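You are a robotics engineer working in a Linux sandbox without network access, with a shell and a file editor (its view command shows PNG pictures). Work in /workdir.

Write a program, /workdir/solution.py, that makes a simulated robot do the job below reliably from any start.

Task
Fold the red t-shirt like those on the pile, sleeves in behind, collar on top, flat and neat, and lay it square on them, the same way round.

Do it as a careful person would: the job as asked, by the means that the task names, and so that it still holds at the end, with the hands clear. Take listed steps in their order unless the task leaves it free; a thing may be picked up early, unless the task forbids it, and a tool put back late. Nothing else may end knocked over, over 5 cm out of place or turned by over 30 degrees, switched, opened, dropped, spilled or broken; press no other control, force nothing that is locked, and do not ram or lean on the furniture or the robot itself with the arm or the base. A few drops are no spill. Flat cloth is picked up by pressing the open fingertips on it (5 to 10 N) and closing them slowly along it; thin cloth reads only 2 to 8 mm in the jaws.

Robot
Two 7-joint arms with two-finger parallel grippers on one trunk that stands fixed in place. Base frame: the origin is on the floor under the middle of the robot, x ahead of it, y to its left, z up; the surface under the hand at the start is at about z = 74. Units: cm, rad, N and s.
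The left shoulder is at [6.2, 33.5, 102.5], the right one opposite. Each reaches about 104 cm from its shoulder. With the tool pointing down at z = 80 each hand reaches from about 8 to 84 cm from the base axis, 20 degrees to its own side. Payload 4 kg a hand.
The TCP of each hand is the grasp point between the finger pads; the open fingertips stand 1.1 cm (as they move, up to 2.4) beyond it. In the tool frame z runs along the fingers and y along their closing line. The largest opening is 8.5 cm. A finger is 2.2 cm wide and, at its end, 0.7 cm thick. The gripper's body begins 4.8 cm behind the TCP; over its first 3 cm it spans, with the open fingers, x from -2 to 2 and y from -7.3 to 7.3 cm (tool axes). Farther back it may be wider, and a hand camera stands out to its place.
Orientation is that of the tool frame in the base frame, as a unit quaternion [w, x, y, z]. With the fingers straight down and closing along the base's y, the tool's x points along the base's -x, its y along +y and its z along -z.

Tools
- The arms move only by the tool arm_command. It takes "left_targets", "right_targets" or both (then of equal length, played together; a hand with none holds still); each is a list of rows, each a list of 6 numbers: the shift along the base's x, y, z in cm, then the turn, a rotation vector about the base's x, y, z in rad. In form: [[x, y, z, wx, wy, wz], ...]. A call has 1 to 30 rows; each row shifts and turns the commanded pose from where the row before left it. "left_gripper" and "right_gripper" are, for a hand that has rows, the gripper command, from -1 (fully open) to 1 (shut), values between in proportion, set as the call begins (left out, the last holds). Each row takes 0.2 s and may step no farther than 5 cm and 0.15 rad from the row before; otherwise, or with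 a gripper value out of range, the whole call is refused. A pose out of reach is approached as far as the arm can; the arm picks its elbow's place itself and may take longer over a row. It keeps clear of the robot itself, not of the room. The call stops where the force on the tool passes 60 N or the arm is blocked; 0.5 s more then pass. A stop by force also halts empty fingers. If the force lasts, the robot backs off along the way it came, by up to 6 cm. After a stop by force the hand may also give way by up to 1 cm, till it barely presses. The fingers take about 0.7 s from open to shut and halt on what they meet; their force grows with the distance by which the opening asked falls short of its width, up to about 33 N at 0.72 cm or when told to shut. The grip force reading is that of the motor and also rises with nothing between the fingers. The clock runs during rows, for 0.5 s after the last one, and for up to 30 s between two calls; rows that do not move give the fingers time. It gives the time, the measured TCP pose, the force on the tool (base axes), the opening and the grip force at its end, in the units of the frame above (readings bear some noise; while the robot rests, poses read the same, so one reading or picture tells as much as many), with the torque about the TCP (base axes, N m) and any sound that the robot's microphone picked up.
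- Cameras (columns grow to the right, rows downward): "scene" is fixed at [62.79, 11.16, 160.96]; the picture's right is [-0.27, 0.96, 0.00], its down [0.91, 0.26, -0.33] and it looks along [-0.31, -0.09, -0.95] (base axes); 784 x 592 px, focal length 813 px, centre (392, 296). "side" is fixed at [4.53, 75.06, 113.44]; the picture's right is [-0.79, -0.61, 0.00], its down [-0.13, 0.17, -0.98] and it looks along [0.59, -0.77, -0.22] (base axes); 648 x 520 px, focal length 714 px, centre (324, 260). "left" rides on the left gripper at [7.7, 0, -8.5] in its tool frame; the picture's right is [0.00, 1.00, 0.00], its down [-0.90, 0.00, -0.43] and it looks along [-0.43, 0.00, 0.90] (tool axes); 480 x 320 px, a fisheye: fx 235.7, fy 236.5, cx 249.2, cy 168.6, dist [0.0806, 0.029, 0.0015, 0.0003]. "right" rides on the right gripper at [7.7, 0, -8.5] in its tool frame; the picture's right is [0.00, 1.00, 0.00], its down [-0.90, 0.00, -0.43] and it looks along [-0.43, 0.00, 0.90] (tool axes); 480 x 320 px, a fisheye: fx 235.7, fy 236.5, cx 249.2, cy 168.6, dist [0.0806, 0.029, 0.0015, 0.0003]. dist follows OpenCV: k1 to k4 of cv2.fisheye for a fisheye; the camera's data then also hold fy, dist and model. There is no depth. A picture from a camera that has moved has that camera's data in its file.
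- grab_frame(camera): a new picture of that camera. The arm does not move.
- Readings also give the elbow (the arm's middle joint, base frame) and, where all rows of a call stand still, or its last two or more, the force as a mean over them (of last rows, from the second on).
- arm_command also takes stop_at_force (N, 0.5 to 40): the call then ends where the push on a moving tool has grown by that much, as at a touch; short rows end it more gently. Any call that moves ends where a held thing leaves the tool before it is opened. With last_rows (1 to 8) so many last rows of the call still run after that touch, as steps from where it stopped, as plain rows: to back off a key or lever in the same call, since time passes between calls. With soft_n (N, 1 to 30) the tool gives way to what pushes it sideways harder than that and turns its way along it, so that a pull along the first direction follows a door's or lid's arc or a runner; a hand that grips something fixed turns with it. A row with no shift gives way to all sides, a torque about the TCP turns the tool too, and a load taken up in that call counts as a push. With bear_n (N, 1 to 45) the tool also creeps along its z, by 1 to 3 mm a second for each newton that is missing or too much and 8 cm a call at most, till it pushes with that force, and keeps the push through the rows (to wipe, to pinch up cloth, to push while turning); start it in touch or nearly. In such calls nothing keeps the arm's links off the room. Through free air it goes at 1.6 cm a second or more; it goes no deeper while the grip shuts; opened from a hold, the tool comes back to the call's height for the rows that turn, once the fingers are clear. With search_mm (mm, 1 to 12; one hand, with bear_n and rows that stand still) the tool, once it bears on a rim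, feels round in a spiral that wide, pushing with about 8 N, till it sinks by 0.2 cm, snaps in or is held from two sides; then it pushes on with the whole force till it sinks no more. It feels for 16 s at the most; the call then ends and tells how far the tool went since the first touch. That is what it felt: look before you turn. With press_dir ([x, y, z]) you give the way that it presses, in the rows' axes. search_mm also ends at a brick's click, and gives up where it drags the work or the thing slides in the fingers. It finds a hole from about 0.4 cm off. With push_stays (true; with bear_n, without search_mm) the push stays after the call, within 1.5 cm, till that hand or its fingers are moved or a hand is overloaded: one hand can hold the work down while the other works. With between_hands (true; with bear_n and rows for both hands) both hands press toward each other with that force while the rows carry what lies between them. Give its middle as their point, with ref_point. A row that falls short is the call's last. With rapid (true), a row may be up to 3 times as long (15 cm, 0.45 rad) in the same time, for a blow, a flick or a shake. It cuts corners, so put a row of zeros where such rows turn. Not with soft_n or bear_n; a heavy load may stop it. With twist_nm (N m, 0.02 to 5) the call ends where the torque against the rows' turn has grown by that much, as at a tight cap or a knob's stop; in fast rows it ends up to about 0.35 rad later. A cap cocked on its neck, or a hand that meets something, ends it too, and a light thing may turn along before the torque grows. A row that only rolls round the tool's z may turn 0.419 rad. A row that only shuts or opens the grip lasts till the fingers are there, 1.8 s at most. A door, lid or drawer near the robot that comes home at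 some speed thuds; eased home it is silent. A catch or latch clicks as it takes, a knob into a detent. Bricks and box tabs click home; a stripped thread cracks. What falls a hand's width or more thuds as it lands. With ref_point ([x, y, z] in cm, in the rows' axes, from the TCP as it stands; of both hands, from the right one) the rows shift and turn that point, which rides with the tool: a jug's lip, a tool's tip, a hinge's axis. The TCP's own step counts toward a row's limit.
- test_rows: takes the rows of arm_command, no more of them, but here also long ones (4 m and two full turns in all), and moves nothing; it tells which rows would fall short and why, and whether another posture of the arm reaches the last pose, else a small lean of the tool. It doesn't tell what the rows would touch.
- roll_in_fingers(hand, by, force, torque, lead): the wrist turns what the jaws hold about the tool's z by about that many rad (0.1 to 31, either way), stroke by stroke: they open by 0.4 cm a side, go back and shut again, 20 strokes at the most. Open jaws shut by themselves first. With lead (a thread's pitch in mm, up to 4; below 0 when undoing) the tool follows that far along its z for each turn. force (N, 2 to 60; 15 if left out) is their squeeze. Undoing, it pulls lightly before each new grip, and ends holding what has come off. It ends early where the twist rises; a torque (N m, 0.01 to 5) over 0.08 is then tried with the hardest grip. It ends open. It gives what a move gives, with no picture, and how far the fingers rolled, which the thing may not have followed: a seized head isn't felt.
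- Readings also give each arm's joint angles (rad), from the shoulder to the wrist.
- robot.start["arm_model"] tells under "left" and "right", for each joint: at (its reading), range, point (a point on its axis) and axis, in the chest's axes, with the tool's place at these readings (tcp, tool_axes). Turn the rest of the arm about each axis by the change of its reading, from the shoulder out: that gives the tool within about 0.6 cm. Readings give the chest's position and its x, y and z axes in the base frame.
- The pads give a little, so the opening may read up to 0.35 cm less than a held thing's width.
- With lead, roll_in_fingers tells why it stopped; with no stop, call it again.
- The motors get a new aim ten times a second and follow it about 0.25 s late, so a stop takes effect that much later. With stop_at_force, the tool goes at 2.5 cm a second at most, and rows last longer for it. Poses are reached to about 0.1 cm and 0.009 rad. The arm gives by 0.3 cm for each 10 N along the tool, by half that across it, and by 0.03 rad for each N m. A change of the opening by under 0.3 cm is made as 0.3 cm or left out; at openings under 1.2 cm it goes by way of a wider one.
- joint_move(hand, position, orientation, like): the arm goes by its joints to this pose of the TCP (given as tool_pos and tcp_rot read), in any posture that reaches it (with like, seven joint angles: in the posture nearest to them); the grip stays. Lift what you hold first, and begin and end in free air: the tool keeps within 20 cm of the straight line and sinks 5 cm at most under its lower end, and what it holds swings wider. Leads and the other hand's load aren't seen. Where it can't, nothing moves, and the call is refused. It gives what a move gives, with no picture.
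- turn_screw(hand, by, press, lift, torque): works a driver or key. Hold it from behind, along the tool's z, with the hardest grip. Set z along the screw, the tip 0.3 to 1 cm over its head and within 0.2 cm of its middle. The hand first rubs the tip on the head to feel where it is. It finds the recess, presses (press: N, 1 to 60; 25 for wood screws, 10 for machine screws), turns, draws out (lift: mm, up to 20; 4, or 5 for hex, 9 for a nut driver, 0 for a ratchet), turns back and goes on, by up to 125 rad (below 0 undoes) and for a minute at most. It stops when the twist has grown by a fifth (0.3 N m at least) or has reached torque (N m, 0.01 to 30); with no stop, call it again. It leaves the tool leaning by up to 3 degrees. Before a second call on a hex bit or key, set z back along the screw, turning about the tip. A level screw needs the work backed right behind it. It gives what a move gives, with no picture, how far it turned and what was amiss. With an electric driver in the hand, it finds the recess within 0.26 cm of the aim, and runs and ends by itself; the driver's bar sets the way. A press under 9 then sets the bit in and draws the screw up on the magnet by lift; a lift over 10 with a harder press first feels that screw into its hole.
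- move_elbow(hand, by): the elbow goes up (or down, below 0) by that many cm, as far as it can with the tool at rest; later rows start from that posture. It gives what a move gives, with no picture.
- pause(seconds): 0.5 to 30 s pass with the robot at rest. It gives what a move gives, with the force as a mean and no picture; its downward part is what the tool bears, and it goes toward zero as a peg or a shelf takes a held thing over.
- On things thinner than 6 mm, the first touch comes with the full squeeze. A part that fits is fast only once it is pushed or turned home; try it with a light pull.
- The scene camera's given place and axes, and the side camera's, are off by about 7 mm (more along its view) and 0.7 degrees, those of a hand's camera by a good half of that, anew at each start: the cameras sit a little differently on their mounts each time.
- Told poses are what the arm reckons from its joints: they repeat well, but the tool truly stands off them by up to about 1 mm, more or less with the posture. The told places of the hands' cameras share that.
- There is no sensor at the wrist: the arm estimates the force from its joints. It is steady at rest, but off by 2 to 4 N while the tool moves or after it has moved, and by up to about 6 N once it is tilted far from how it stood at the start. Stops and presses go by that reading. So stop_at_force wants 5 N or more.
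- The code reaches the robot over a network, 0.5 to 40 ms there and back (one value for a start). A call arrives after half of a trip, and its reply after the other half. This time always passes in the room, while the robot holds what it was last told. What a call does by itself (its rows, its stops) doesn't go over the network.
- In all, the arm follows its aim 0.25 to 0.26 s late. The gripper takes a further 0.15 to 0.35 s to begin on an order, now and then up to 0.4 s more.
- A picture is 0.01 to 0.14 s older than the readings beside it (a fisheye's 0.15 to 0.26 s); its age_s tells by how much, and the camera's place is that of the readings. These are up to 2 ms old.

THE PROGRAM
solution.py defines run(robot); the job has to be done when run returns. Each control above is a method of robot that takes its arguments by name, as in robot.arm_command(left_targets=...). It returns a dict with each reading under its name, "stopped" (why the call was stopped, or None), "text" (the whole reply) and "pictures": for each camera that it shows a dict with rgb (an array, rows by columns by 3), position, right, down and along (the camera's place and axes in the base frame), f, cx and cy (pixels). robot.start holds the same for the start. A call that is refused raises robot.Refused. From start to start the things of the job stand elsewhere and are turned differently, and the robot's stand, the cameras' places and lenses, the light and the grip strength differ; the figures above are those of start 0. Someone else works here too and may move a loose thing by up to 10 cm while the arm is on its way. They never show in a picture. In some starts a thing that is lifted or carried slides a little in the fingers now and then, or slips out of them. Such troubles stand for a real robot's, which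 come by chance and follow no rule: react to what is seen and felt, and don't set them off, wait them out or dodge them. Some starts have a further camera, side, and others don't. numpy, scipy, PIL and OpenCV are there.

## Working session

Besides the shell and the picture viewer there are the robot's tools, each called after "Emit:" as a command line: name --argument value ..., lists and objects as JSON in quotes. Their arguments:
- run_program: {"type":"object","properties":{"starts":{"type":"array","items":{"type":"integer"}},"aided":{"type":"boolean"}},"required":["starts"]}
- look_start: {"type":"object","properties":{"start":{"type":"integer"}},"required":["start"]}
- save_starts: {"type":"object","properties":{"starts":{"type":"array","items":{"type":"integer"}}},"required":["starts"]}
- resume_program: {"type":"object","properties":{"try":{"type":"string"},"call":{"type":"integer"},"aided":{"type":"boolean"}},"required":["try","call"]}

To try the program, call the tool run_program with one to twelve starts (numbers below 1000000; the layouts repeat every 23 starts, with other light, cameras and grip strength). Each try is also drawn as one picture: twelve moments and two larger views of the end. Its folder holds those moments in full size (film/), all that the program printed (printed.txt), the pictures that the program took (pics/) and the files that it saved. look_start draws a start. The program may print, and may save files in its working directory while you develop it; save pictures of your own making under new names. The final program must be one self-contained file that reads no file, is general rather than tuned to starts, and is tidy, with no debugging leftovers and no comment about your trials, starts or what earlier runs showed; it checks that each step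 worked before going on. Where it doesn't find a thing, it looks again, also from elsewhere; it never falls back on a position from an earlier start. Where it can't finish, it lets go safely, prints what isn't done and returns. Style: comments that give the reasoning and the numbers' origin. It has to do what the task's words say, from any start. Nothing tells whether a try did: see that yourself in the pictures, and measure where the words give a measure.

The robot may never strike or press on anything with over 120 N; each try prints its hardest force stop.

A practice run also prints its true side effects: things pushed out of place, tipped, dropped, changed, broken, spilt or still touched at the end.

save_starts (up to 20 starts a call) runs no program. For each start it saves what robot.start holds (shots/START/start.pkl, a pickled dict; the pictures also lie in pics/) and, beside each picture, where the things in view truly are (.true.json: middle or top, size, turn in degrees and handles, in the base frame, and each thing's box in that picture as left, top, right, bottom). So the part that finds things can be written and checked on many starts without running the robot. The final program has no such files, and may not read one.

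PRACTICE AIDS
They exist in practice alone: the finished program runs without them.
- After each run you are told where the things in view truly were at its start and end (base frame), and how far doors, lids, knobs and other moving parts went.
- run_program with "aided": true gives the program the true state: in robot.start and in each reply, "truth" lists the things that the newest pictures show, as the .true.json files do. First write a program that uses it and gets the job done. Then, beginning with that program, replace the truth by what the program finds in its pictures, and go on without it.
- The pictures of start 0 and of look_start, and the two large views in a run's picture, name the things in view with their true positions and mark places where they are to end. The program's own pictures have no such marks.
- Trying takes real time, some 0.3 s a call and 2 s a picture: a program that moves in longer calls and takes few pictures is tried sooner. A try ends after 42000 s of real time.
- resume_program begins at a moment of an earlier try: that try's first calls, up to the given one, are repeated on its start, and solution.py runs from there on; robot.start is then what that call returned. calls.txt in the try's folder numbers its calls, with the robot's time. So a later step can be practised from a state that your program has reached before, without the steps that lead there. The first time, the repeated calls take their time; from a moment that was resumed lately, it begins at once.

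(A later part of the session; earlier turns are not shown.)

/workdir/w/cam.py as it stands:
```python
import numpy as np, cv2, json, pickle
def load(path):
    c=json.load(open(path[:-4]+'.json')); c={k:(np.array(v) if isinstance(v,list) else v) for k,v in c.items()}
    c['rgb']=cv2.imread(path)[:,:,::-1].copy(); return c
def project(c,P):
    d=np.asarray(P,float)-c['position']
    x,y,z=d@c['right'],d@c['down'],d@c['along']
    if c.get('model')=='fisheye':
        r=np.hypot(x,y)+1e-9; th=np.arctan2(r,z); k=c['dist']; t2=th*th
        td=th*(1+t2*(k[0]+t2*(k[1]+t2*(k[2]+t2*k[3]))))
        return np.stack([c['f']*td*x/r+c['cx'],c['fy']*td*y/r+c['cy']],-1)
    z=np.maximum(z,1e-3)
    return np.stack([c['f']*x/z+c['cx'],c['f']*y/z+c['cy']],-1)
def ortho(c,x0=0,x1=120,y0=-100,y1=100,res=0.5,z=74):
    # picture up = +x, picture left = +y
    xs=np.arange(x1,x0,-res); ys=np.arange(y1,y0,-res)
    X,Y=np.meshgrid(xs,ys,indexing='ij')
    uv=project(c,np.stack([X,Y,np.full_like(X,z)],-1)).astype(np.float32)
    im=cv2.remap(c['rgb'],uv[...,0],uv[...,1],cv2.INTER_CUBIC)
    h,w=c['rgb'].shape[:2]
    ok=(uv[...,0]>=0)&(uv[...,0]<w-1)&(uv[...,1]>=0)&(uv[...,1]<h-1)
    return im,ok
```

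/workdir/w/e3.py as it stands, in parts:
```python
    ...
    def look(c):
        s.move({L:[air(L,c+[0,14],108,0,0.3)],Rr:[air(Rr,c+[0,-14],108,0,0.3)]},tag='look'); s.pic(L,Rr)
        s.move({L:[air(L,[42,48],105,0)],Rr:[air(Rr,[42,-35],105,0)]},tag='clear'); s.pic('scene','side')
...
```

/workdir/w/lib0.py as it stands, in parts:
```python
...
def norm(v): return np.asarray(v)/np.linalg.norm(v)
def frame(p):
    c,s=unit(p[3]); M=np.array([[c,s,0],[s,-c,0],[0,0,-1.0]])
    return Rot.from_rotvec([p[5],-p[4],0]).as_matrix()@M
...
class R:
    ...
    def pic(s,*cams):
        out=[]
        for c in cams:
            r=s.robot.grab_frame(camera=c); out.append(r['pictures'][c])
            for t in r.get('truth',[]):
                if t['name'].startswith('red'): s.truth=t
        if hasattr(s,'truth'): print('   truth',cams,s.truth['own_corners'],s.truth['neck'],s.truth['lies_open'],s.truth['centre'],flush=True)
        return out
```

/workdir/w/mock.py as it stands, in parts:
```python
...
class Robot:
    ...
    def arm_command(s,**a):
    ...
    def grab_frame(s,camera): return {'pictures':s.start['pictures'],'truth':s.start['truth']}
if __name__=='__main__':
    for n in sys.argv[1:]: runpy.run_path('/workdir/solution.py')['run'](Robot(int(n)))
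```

View /workdir/w/s.png

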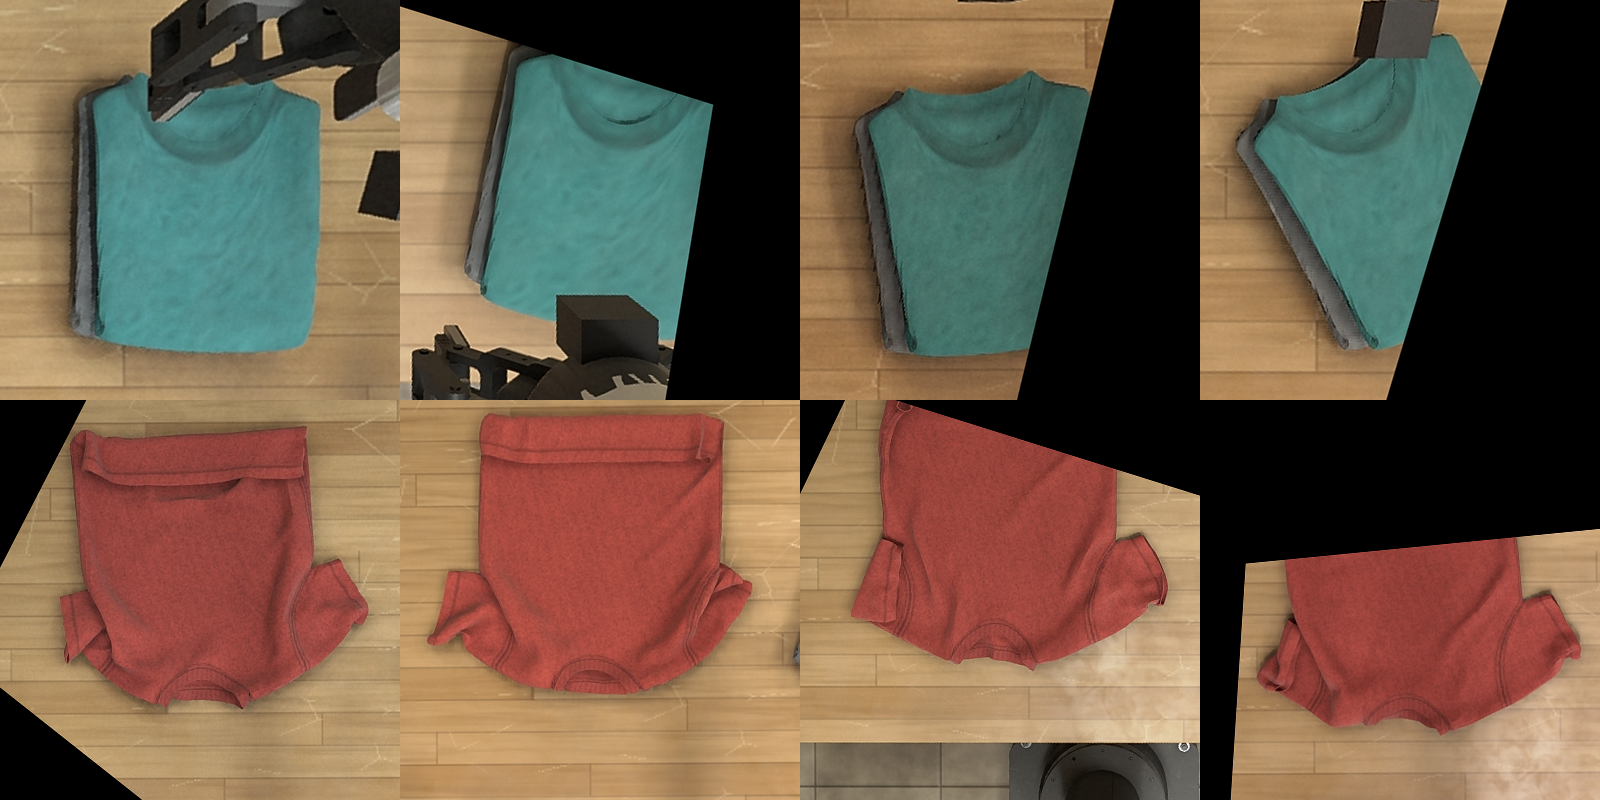

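```bash
cd /workdir; cat > w/a_motion.py <<'E'
import cv2
import numpy as np
from scipy.spatial.transform import Rotation

LEFT, RIGHT = "left", "right"
HANDS = (LEFT, RIGHT)
SIDE = {LEFT: 1, RIGHT: -1}
OTHER = {LEFT: RIGHT, RIGHT: LEFT}
UP = np.array([0.0, 0.0, 1.0])


class Mishap(Exception):
    """A step did not work as planned; the job goes on from a fresh look."""


# ---------------------------------------------------------------- plane geometry

def unit(a):
    return np.stack([np.cos(a), np.sin(a)], -1)


def angle(v):
    v = np.asarray(v)
    return np.arctan2(v[..., 1], v[..., 0])


def wrap(a):
    return (a + np.pi) % (2 * np.pi) - np.pi


def length(v):
    return np.linalg.norm(v, axis=-1)


def placed(place, points):
    """Points (u ahead, v to the left) of the frame place = (x, y, turn), in the base frame."""
    place, points = np.asarray(place, float), np.asarray(points, float)
    ahead, left = unit(place[..., 2]), unit(place[..., 2] + np.pi / 2)
    return place[..., :2] + points[..., :1] * ahead + points[..., 1:] * left


def seen_from(place, points):
    """The inverse of placed."""
    d = np.asarray(points, float) - place[:2]
    return np.stack([d @ unit(place[2]), d @ unit(place[2] + np.pi / 2)], -1)


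def lattice(us, vs):
    return np.stack(np.meshgrid(us, vs, indexing="ij"), -1)


def along_line(points, step):
    """Evenly spaced points along a polyline."""
    points = np.asarray(points, float)
    run = np.r_[0, np.cumsum(length(np.diff(points, axis=0)))]
    at = np.arange(0, run[-1], step)
    return np.stack([np.interp(at, run, column) for column in points.T], -1)


# ---------------------------------------------------------------- the arms
# A pose is (x, y, z, heading, lean x, lean y): the place of the shut fingertips, the compass
# direction of the camera's side of the hand, and how far the fingers point away from straight down.

SHOULDER = {hand: np.array([6.2, 33.4 * SIDE[hand], 102.5]) for hand in HANDS}
UPPER_ARM, FOREARM, HAND_LENGTH = 42.1, 31.45, 33.35    # from the joints of the arm model
TIP = 2.4                                               # shut fingertips beyond the TCP
CAMERA = np.array([7.7, 0.0, -8.5 - TIP])               # from the fingertips, in tool axes
WIDE_OPEN = 8.5


def tool_axes(pose):
    c, s = unit(pose[3])
    straight_down = np.array([[c, s, 0], [s, -c, 0], [0, 0, -1.0]])
    return Rotation.from_rotvec([pose[5], -pose[4], 0]).as_matrix() @ straight_down


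def bearing(hand, point):
    return angle(np.asarray(point)[..., :2] - SHOULDER[hand][:2])


def raised(pose, by):
    return pose + np.array([0, 0, by, 0, 0, 0])


def stretch(hand, point, lean):
    """Distance from shoulder to wrist (73.5 with a straight elbow) for each lean vector."""
    tilt = length(lean)[..., None]
    fingers = np.concatenate([lean * np.sinc(tilt / np.pi), -np.cos(tilt)], -1)
    return length(point - HAND_LENGTH * fingers - SHOULDER[hand])


def in_air(hand, xy, z, heading):
    """The most upright pose at a point: the hand leans outward only as far as reach demands."""
    point = np.r_[xy, z]
    leans = np.arange(0, 1.8, 0.01)[:, None] * unit(bearing(hand, xy))
    need = stretch(hand, point, leans)
    return np.r_[point, heading, leans[np.argmax(need <= max(69.0, need.min() + 0.6))]]


def on_cloth(hand, xy, z, heading, opening):
    """The pose that sets both open fingertips down at height z, or None if out of reach.

    Both tips touch only if the hand leans square to its closing line, so a far point makes the
    heading give way toward the arm's own bearing.
    """
    out = bearing(hand, xy)
    off = (heading - out + np.pi / 2) % np.pi - np.pi / 2
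    short = np.interp(opening, [0, 2, 4, 6], [0, 0.05, 0.23, 0.55])    # open fingers are shorter
    for share, most in ((1, 0.45), (0.75, 0.45), (0.5, 0.45), (0.25, 0.6), (0, 1.0)):
        ahead = unit(out + share * off)
        for tilt in np.arange(0, most, 0.02):
            # A leaning finger, 2.2 cm wide, stands on its rear corner.
            point = np.r_[xy + 0.5 * min(1, 4 * tilt) * ahead, z + 1.1 * np.sin(tilt) - short]
            if max(stretch(hand, point + dz * UP, tilt * ahead) for dz in (0, 3)) < 71:
                return np.r_[point, out + share * off, tilt * ahead]
    return None


class Arms:
    """Moves the hands through poses and keeps track of where they were sent."""

    def __init__(self, robot):
        self.robot, self.reading = robot, robot.start
        self.aim = {}
        for hand in HANDS:
            # The last joint tells which way round the heading is wound.
            wound = -SIDE[hand] * self.reading[hand + "_joint angles"][6]
            heading = bearing(hand, self.reading[hand + "_tool_pos"]) + wound
            self.aim[hand] = self.measured(hand, heading)

    def measured(self, hand, heading):
        axes = Rotation.from_quat(np.roll(self.reading[hand + "_tcp_rot"], -1)).as_matrix()
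        fingers = axes[:, 2]
        lean = unit(angle(fingers)) * np.arccos(np.clip(-fingers[2], -1, 1))
        upright = Rotation.from_rotvec([-lean[1], lean[0], 0]).apply(axes[:, 0])
        tip = self.reading[hand + "_tool_pos"] + TIP * fingers
        return np.r_[tip, heading + wrap(angle(upright) - heading), lean]

    def opening(self, hand):
        return self.reading[hand + "_gripper_width"]

    @staticmethod
    def rows(start, end, count):
        poses = np.linspace(start, end, count + 1)
        axes = np.array([tool_axes(pose) for pose in poses])
        shifts = np.diff(poses[:, :3] - TIP * axes[:, :, 2], axis=0)
        turns = Rotation.from_matrix(axes[1:] @ axes[:-1].transpose(0, 2, 1)).as_rotvec()
        return np.hstack([shifts, turns])

    def move(self, paths, opening=None, **options):
        """Takes each hand through its list of poses, all in step; opening is set at the start."""
        rows, sent = {hand: [] for hand in paths}, {hand: [self.aim[hand]] for hand in paths}
        for poses in zip(*paths.values()):
            count = 1
            while True:
                leg = {h: self.rows(sent[h][-1], pose, count) for h, pose in zip(paths, poses)}
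                every = np.vstack(list(leg.values()))
                excess = max(length(every[:, :3]).max() / 4.95, length(every[:, 3:]).max() / 0.148)
                if excess <= 1:
                    break
                count = max(count + 1, int(count * excess))
            for hand, pose in zip(paths, poses):
                rows[hand] += leg[hand].tolist()
                sent[hand] += list(np.linspace(sent[hand][-1], pose, count + 1)[1:])
        total = len(sent[hand]) - 1
        if opening is not None:
            options.update({hand + "_gripper": 1 - 2 * opening / WIDE_OPEN for hand in paths})
        for first in range(0, total, 30):
            last = min(first + 30, total)
            targets = {hand + "_targets": rows[hand][first:last] for hand in paths}
            self.reading = self.robot.arm_command(**targets, **options)
            trouble = self.reading["stopped"] or ("out of reach" in self.reading["text"] and "out of reach")
            for hand in paths:
                goal = sent[hand][last]
                reached = self.measured(hand, (sent[hand][first][3] + goal[3]) / 2)
                if length(reached[:3] - goal[:3]) > 2:
                    trouble = trouble or "the %s hand fell short" % hand
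            for hand in paths:
                passed = np.array(sent[hand][first:last + 1])
                nearest = passed[np.argmin(length(passed[:, :3] - self.reading[hand + "_tool_pos"]))]
                self.aim[hand] = self.measured(hand, nearest[3]) if trouble else passed[-1]
            if trouble:
                raise Mishap(trouble)

    def picture(self, hand):
        """A picture by this hand's camera, with balls that cover the other arm."""
        shot = dict(self.robot.grab_frame(camera=hand)["pictures"][hand])
        pose = self.aim[OTHER[hand]]
        axes = tool_axes(pose)
        limb = [pose[:3] - 4 * axes[:, 2], pose[:3] - HAND_LENGTH * axes[:, 2],
                self.reading[OTHER[hand] + "_elbow"], SHOULDER[OTHER[hand]]]
        shot["balls"] = [(point, 7.5) for point in along_line(limb, 7)] + [(pose[:3] + axes @ CAMERA, 5)]
        return shot

E
cat > w/b_vision.py <<'E'

# ---------------------------------------------------------------- seeing

def resample(shot, points):
    """A fisheye picture's colours at these points, and how well it sees each (0: not at all)."""
    rays = (points - shot["position"]).astype(np.float32)
    x, y, z = (rays @ np.float32(shot[axis]) for axis in ("right", "down", "along"))
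    off_axis = np.hypot(x, y) + 1e-6
    theta = np.arctan2(off_axis, z)
    scale = theta * np.polyval(np.r_[shot["dist"][::-1], 1].astype(np.float32), theta ** 2) / off_axis
    col = np.float32(shot["cx"] + shot["f"] * scale * x)
    row = np.float32(shot["cy"] + shot["fy"] * scale * y)
    rgb = cv2.remap(np.ascontiguousarray(shot["rgb"][..., :3]), col, row, cv2.INTER_LINEAR)
    # The hand's own fingers fill the picture from 25 rows under its centre on.
    border = np.minimum(np.minimum(col, shot["rgb"].shape[1] - 1 - col), np.minimum(row, shot["cy"] + 22 - row))
    distance = length(rays)
    weight = np.clip(border / 12, 0, 1) * (rays[..., 2] / distance) ** 4 * (30 / distance) ** 2
    for centre, radius in shot["balls"]:
        to_ball = np.float32(centre - shot["position"])
        nearest = np.clip(rays @ to_ball / distance, 0, distance)
        weight[to_ball @ to_ball - 2 * nearest * (rays @ to_ball) / distance + nearest ** 2 < radius ** 2] = 0
    return rgb, weight


def chroma(rgb):
    """log(R/G) and log(G/B): these stay the same in light and shade."""
    return -np.diff(np.log(np.float32(rgb) + 4), axis=-1)


def redness(rgb):
    """1 for the shirt, 0 for all else. log(RB/G^2) is about 0.6 for red and 0 or less for wood."""
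    tint = chroma(rgb)
    return np.clip((np.minimum(tint[..., 0] - tint[..., 1], tint[..., 0] - 0.2) - 0.1) / 0.3, 0, 1)


def disc(radius):
    return cv2.getStructuringElement(cv2.MORPH_ELLIPSE, (2 * int(radius) + 1,) * 2)


class TopView:
    """Several pictures thrown onto the level z and merged, as if seen from straight above."""

    def __init__(self, shots, centre, half, z, cell=0.2):
        self.cell, self.origin = cell, np.asarray(centre[:2], float) - half
        steps = np.arange(0, 2 * half, cell)
        self.xy = self.origin + lattice(steps, steps)
        points = np.dstack([self.xy, np.full(self.xy.shape[:2], z)])
        self.layers = [resample(shot, points) for shot in shots]
        self.weight = sum(weight for _, weight in self.layers)

    def merged(self, score):
        return sum(score(rgb) * weight for rgb, weight in self.layers) / (self.weight + 1e-9)

    def at(self, image, points):
        """The image's values at points of the base frame."""
        index = np.rint((np.asarray(points) - self.origin) / self.cell).astype(int)
        index = np.clip(index, 0, image.shape[0] - 1)
        return image[index[..., 0], index[..., 1]]

    def shape(self, mask, thinnest=0.4):
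        """The largest patch of a mask, or None if there is none."""
        mask = cv2.morphologyEx(np.uint8(mask), cv2.MORPH_OPEN, disc(thinnest / self.cell))
        contours, _ = cv2.findContours(mask, cv2.RETR_EXTERNAL, cv2.CHAIN_APPROX_NONE)
        contour = max(contours, key=cv2.contourArea, default=None)
        if contour is None or cv2.contourArea(contour) * self.cell ** 2 < 40:
            return None
        return Shape(self, contour)

    def red(self):
        return self.shape(self.merged(redness) > 0.5)


class Shape:
    """A patch on a top view, with its outline running anticlockwise in steps of STEP."""

    STEP = 0.5

    def __init__(self, view, contour):
        self.view = view
        self.mask = cv2.drawContours(np.zeros(view.weight.shape, np.uint8), [contour], 0, 1, -1)
        self.area = self.mask.sum() * view.cell ** 2
        self.middle = view.xy[self.mask > 0].mean(0)
        inner, outer = (cv2.distanceTransform(m, cv2.DIST_L2, 5) for m in (self.mask, 1 - self.mask))
        self.signed = (inner - outer - (self.mask - 0.5)) * view.cell
        points = view.origin + contour[:, 0, ::-1] * view.cell
        if cv2.contourArea(np.float32(points), True) < 0:
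            points = points[::-1]
        points = sum(np.roll(points, k, 0) for k in range(-2, 3)) / 5
        self.outline = along_line(np.vstack([points, points[:1]]), self.STEP)

    def depth(self, points):
        """How far inside the outline the points lie (below 0: outside)."""
        return self.view.at(self.signed, points)

    def whole(self):
        """Whether the pictures show all round the patch."""
        unseen = np.pad(self.view.weight[1:-1, 1:-1] <= 0, 1, constant_values=True)
        return not (unseen & (self.signed > -1)).any()

    def edge(self, start, direction):
        """The point where a ray from inside leaves the patch."""
        ray = start + np.arange(0, 60, 0.1)[:, None] * direction
        return ray[np.argmax(self.depth(ray) < 0)]

    def corners(self, least=0.8):
        """Indices of the outline's points where it turns by over `least` rad within 3.5 cm."""
        k = int(3.5 / self.STEP)
        turn = wrap(angle(np.roll(self.outline, -k, 0) - self.outline)
                    - angle(self.outline - np.roll(self.outline, k, 0)))
        around = np.max([np.roll(turn, shift) for shift in range(-k, k + 1)], 0)
        return np.flatnonzero((turn >= around) & (turn > least))

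    def inside_of(self, tip, by):
        """The point `by` in from a tip, toward the middle of the cloth round it, and that direction."""
        near = tip + lattice(*[np.arange(-4, 4.1, 0.25)] * 2).reshape(-1, 2)
        near = near[(length(near - tip) < 4) & (self.depth(near) > 0)]
        inward = angle(near.mean(0) - tip)
        return tip + by * unit(inward), inward

    def fit(self, border, place, shift, turn):
        """The place, near the given one, that lays the border on the outline, and the mean misfit."""
        for _ in range(4):
            steps = np.linspace(-1, 1, 13)
            grid = np.stack(np.meshgrid(shift * steps, shift * steps, turn * steps), -1).reshape(-1, 3)
            points = placed((place + grid)[:, None], border)
            # Beyond 2 cm a point belongs to some other edge, and must not pull.
            misfit = np.minimum(np.abs(self.depth(points)), 2).mean(1) + 1e-3 * length(grid[:, :2])
            place = place + grid[np.argmin(misfit)]
            shift, turn = shift / 3, turn / 3
        return place, misfit.min()


def find_table(view, shirt):
    """The table top: the convex patch round the shirt that has the colour of its surroundings."""
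    ring = (shirt.signed < -2) & (shirt.signed > -25)
    votes = np.zeros(view.weight.shape)
    for rgb, weight in view.layers:
        tint = cv2.blur(chroma(rgb), (3, 3))
        if (ring & (weight > 0)).sum() > 100:
            # Each camera has its own colour cast, so each picture gets its own sample.
            wood = np.median(tint[ring & (weight > 0)], axis=0)
            votes += weight * np.where(length(tint - wood) < 0.5 * length(wood), 1, -1)
    top = view.shape((votes > 0) | (shirt.signed > -1), thinnest=4)
    return Shape(view, cv2.convexHull(np.int32((top.outline - view.origin)[:, None, ::-1] / view.cell)))


def find_pile(view, table, shirt):
    """The patch on the table that is neither wood nor red, or None."""
    votes = np.zeros(view.weight.shape)
    for rgb, weight in view.layers:
        tint = chroma(rgb)
        on_table = (table.signed > 0) & (weight > 0)
        if on_table.sum() > 100:
            wood = np.median(tint[on_table], axis=0)
            votes += weight * np.where(length(tint - wood) > 0.3, 1, -1)
    return view.shape((votes > 0) & (table.signed > -8) & (shirt.signed < -1), thinnest=4)


class Pile:
    """The pile's top shirt: its place (middle, and the way to the collar), size and height."""

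    def __init__(self, shots, near, table_z):
        view = TopView(shots, near, 4, table_z + 3, 0.4)
        self.tint = np.median(np.vstack([chroma(rgb)[w > 0] for rgb, w in view.layers]), axis=0)
        # Seen from two sides, the top shirt's outlines coincide only at their true level.
        levels = table_z + np.arange(0.5, 12, 0.5)
        clash = np.array([self.disagreement(TopView(shots, near, 26, z, 0.4)) for z in levels])
        best = clash < clash.min() + 0.1 * (np.median(clash) - clash.min())
        self.level = levels[best].mean()
        self.top = self.level + 1.0     # the outline is halfway up a shirt about 2 cm thick
        view = TopView(shots, near, 26, self.level)
        self.shape = view.shape(view.merged(self.likeness) > 0.5, thinnest=0.6)
        if self.shape is None or not self.shape.whole():
            raise Mishap("the pile is not in full view")
        self.measure()

    def likeness(self, rgb):
        return np.clip(1.5 - length(chroma(rgb) - self.tint) / 0.28, 0, 1)

    def disagreement(self, view):
        share = view.merged(self.likeness)
        return (view.merged(lambda rgb: self.likeness(rgb) ** 2) - share ** 2).sum()

    def measure(self):
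        outline = self.shape.outline
        square = np.radians(cv2.minAreaRect(np.float32(outline))[2])
        # The collar's end has the most missing from the box: two sloping shoulders and the neck.
        missing = []
        for turn in square + np.arange(4) * np.pi / 2:
            place = np.r_[self.shape.middle, turn]
            own = seen_from(place, outline)
            across = np.linspace(own[:, 1].min() + 1.5, own[:, 1].max() - 1.5, 25)
            ends = np.array([self.shape.edge(p, unit(turn)) for p in placed(place, lattice([0], across)[0])])
            reach = seen_from(place, ends)[:, 0]
            missing.append(np.std(reach - np.polyval(np.polyfit(across, reach, 1), across)))
        place = np.r_[self.shape.middle, wrap(square + np.argmax(missing) * np.pi / 2)]
        self.sure = sorted(missing)[-1] / sorted(missing)[-2]
        # The two side edges give the direction best.
        along = np.linspace(-7, 6, 14)
        slopes = [np.polyfit(along, seen_from(place, [self.shape.edge(p, side * unit(place[2] + np.pi / 2))
                                                      for p in placed(place, lattice(along, [0])[:, 0])])[:, 1], 1)[0]
                  for side in (1, -1)]
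        place[2] += np.mean(slopes)
        own = seen_from(place, outline)
        self.length, self.width = np.ptp(own, axis=0)
        self.place = np.r_[placed(place, (own.min(0) + own.max(0)) / 2), place[2]]


# The red shirt laid flat, measured in pictures of it.
SHIRT_LENGTH = 43.0     # hem to the collar's tips
SHIRT_WIDTH = 30.5


def find_hem(shirt, toward_collar=None):
    """The hem's left and right corner if it lies free: a straight edge of the shirt's width
    between two corners, with cloth behind it and none beside it. Otherwise None."""
    best, outline = (2.6, None), shirt.outline
    corners = shirt.corners()
    for i in corners:
        for j in corners:
            span = length(outline[j] - outline[i])
            count = (j - i) % len(outline)
            if not 23 < span < 34 or count * shirt.STEP > 1.25 * span:
                continue
            place = np.r_[outline[j], angle(outline[j] - outline[i]) + np.pi / 2]
            bow = np.abs(seen_from(place, np.roll(outline, -i, 0)[:count])[:, 0]).max()
            behind = shirt.depth(placed(place, lattice(np.arange(3, 14), np.linspace(3, span - 3, 12)))) > 0
            beside = shirt.depth(placed(place, lattice(np.arange(0, 7), [-6, -4, span + 4, span + 6]))) > 0
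            doubt = bow / 2.5 + 8 * (1 - behind.mean()) + 3 * beside.mean() + abs(span - SHIRT_WIDTH + 1) / 5
            if toward_collar is not None:
                doubt += 0.6 * abs(wrap(place[2] - toward_collar))
            if doubt < best[0]:
                best = (doubt, (outline[i], outline[j]))
    find_hem.doubt = best[0]
    return best[1]


def seam_strength(view, curve, places):
    """For each place of a curve, how much darker the cloth is on it than 0.6 cm to either side."""
    brightness = cv2.GaussianBlur(view.merged(lambda rgb: np.log(rgb.sum(-1) + 12.0)), (0, 0), 0.15 / view.cell)
    normal = unit(angle(np.gradient(curve, axis=0)) + np.pi / 2)
    on, inner, outer = (view.at(brightness, placed(places[:, None], curve + k * normal)) for k in (0, -0.6, 0.6))
    return np.clip(np.minimum(inner, outer) - on, -0.04, 0.04).mean(1)


def find_neck(view, guess):
    """The front neckline's place (midway between the collar's tips) near a guess, and how
    clearly it stands out from the plain cloth, in standard deviations."""
    arc = np.linspace(-1.25, 1.25, 31)
    curve = np.stack([-5.6 * np.cos(arc), 5.7 * np.sin(arc)], -1)
    grid = np.stack(np.meshgrid(np.arange(-2.5, 2.6, 0.2), np.arange(-4, 4.1, 0.2), [0]), -1).reshape(-1, 3)
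    places = np.c_[placed(guess, grid[:, :2]), guess[2] + grid[:, 2]]
    strength = seam_strength(view, curve, places)
    spread = 1.5 * np.median(np.abs(strength - np.median(strength)))
    return places[np.argmax(strength)], (strength.max() - np.median(strength)) / spread

E
cat > w/t3.py <<'E'
exec(open('w/a_motion.py').read()+open('w/b_vision.py').read())
from cam import load
import glob,time,re
def shot(f):
    c=load(f); c['balls']=[]; return c
def draw(view,shape=None):
    im=sum(rgb*w[...,None] for rgb,w in view.layers)/(view.weight[...,None]+1e-9)
    im=np.ascontiguousarray(np.uint8(im)[::-1,::-1,::-1]); n=im.shape[0]
    px=lambda p: tuple(int(v) for v in (n-1-(np.asarray(p)[:2]-view.origin)/view.cell)[::-1])
    if shape is not None:
        for p in shape.outline: cv2.circle(im,px(p),0,(0,255,255),-1)
    return im,px
if __name__=='__main__':
  ims=[]
  for s in [3,5,6,8,9,10,11,15,18,2,16,7]:
    for a,b,tc in (('029_left','030_right',0),('049_left','050_right',np.pi)):
        t=time.time()
        v=TopView([shot(f'runs/006_start{s}/pics/{x}.png') for x in (a,b)],(62,10),32,74.4)
        sh=v.red(); hem=find_hem(sh,tc if s not in (18,2,16,7) else 0)
        im,px=draw(v,sh)
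        for i in sh.corners(): cv2.circle(im,px(sh.outline[i]),3,(255,255,0),1)
        if hem: cv2.line(im,px(hem[0]),px(hem[1]),(255,0,0),2); cv2.circle(im,px(hem[0]),5,(0,255,0),2)
        cv2.putText(im,f'{s} A{sh.area:.0f} d{find_hem.doubt:.1f} {time.time()-t:.2f}s',(5,20),0,0.6,(255,255,255),2); ims.append(cv2.resize(im,(280,280),interpolation=cv2.INTER_AREA))
  cv2.imwrite('w/s.png',np.vstack([np.hstack(ims[i*6:i*6+6]) for i in range(4)]))
E
python3 w/t3.py
```

```text
Traceback (most recent call last):
  File "/workdir/w/t3.py", line 18, in <module>
    v=TopView([shot(f'runs/006_start{s}/pics/{x}.png') for x in (a,b)],(62,10),32,74.4)
               ~~~~^^^^^^^^^^^^^^^^^^^^^^^^^^^^^^^^^^^
  File "/workdir/w/t3.py", line 5, in shot
    c=load(f); c['balls']=[]; return c
  File "/workdir/w/cam.py", line 3, in load
    c=json.load(open(path[:-4]+'.json')); c={k:(np.array(v) if isinstance(v,list) else v) for k,v in c.items()}
                ~~~~^^^^^^^^^^^^^^^^^^^
FileNotFoundError: [Errno 2] No such file or directory: 'runs/006_start5/pics/029_left.json'
```

View /workdir/w/s.png

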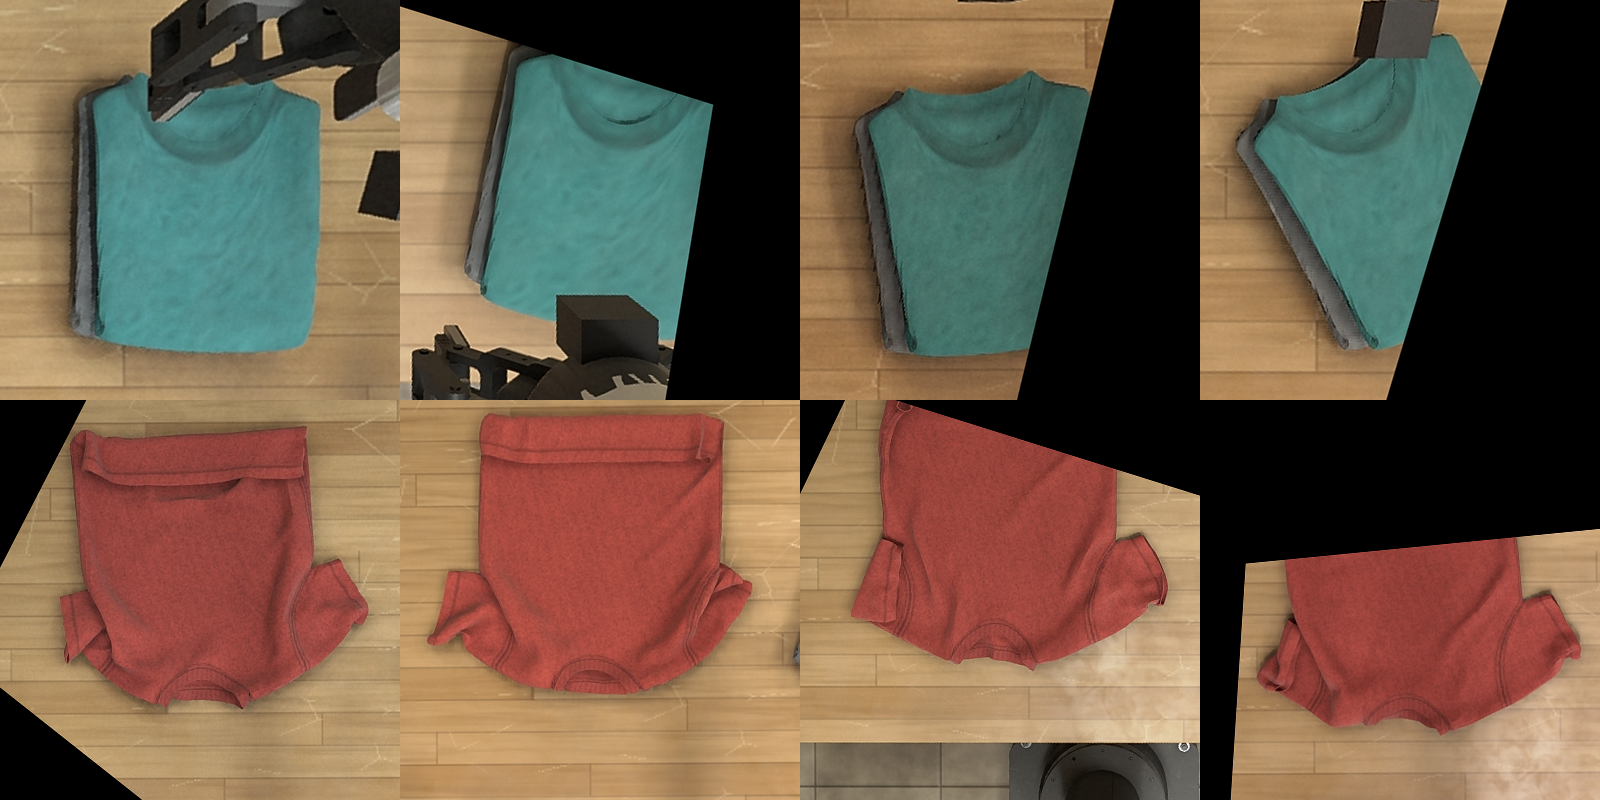

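```bash
cd /workdir; python3 - <<'E'
s=open('w/t3.py').read()
s=s.replace("""    for a,b,tc in (('029_left','030_right',0),('049_left','050_right',np.pi)):""","""    L,R=(sorted(glob.glob(f'runs/006_start{s}/pics/*_{h}.png')) for h in HANDS)
    for a,b,tc in ((L[-4],R[-4],0),(L[-1],R[-1],np.pi)):""").replace("shot(f'runs/006_start{s}/pics/{x}.png')","shot(x)")
open('w/t3.py','w').write(s)
E
python3 w/t3.py
```

```text
(no output)
```

View /workdir/w/s.png

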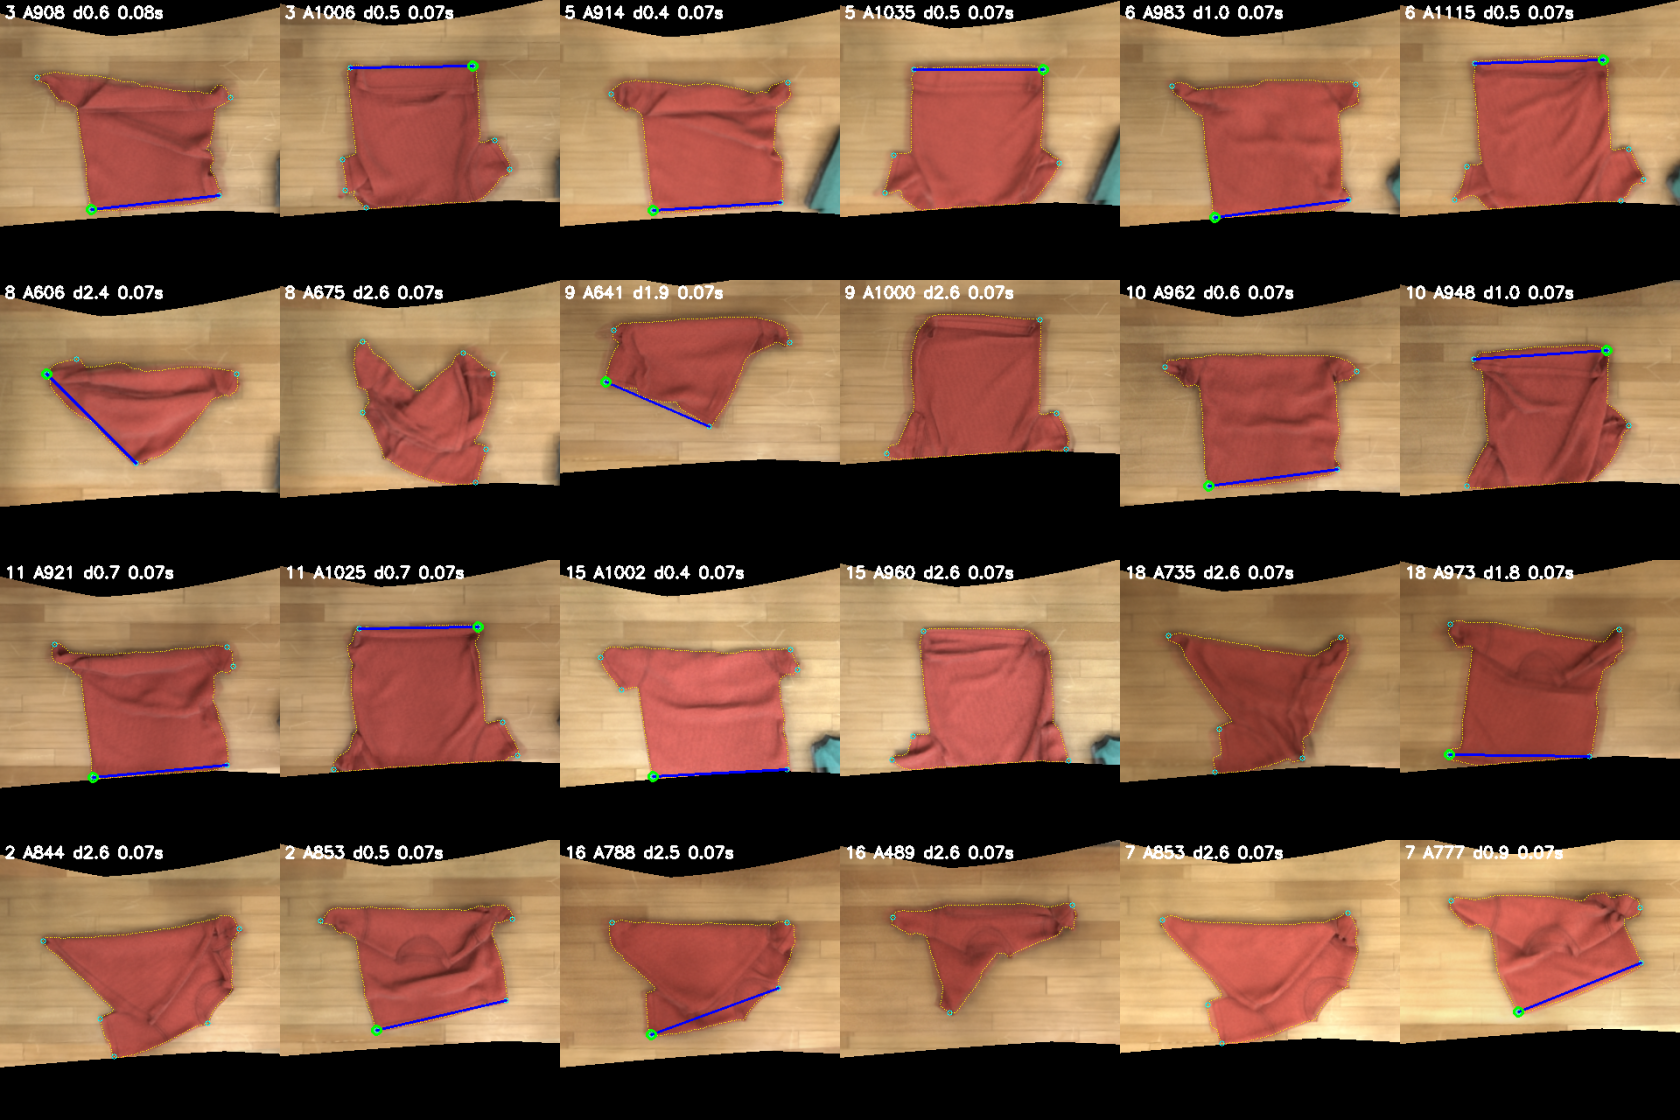

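```bash
cd /workdir; sed -i 's/best, outline = (2.6, None)/best, outline = (1.7, None)/' w/b_vision.py; cat > w/t4.py <<'E'
from t3 import *
import json
ims=[]
for s in [3,5,6,8,9,10,15,17,21,13,0,16,26,49,72,95,118,141]:
    S=[shot(f'shots/{s}/pics/000_{h}.png') for h in HANDS]
    T=json.load(open(f'shots/{s}/pics/000_right.true.json'))['things']+json.load(open(f'shots/{s}/pics/000_left.true.json'))['things']
    v=TopView(S,(55,0),100,74.5,0.5); sh=v.red()
    tb=find_table(v,sh); pl=find_pile(v,tb,sh)
    im,px=draw(v,sh)
    for p in tb.outline: cv2.circle(im,px(p),0,(255,0,0),-1)
    if pl:
        for p in pl.outline: cv2.circle(im,px(p),0,(0,0,255),-1)
        try:
            t=time.time(); P=Pile(S,pl.middle,74); tt=[x for x in T if 'teal' in x['name']][0]
            print(s,'err',np.round(P.place[:2]-tt['centre'][:2],1),'ang',round(np.degrees(wrap(P.place[2]-np.radians(tt['yaw']+90))),1),'size',round(P.width,1),round(P.length,1),'level',P.level,'sure',round(P.sure,1),round(time.time()-t,2))
        except Mishap as e: print(s,e)
    tr=[x for x in T if 'red' in x['name']][0]
    v2=TopView(S,sh.middle,22,74.5); s2=v2.red()
    if s2.whole():
        C=s2.outline[s2.corners()]; d=length(C-s2.middle)
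        print('   tips',[(round(float(a),1),round(float(length(c-tr['own_corners'][3][:2])),1),round(float(length(c-tr['neck'][:2])),1)) for a,c in sorted(zip(d,C),key=lambda x:-x[0])[:4]])
    cv2.putText(im,str(s),(5,140),0,0.6,(255,255,255),2); ims.append(im[120:320])
cv2.imwrite('w/s.png',np.vstack([np.hstack(ims[i*3:i*3+3]) for i in range(6)]))
E
python3 w/t4.py
```

```text
3 err [-0.2 -0.3] ang 1.5 size 17.6 21.2 level 77.0 sure 1.0 0.33
   tips [(14.5, 4.3, 23.8), (14.1, 23.7, 4.8), (11.0, 6.3, 22.2), (11.0, 20.2, 14.3)]
5 err [-0.4 -0.5] ang 0.9 size 18.2 22.0 level 76.25 sure 2.0 0.32
6 the pile is not in full view
8 the pile is not in full view
   tips [(13.7, 3.2, 22.6), (13.5, 23.6, 4.8), (11.4, 20.8, 14.0), (10.7, 6.1, 21.5)]
9 the pile is not in full view
10 the pile is not in full view
   tips [(14.0, 3.6, 23.1), (13.6, 23.4, 4.6), (11.1, 20.6, 14.0), (10.9, 13.1, 21.3)]
15 err [-0.1 -0.2] ang 1.0 size 17.8 21.4 level 77.5 sure 1.0 0.28
17 the pile is not in full view
21 the pile is not in full view
   tips [(13.2, 3.0, 22.7), (13.1, 22.6, 4.0), (11.3, 20.6, 13.9), (10.3, 6.1, 21.7)]Traceback (most recent call last):
  File "/workdir/w/t4.py", line 8, in <module>
    tb=find_table(v,sh); pl=find_pile(v,tb,sh)
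  File "<string>", line 329, in find_table
AttributeError: 'NoneType' object has no attribute 'signed'
```

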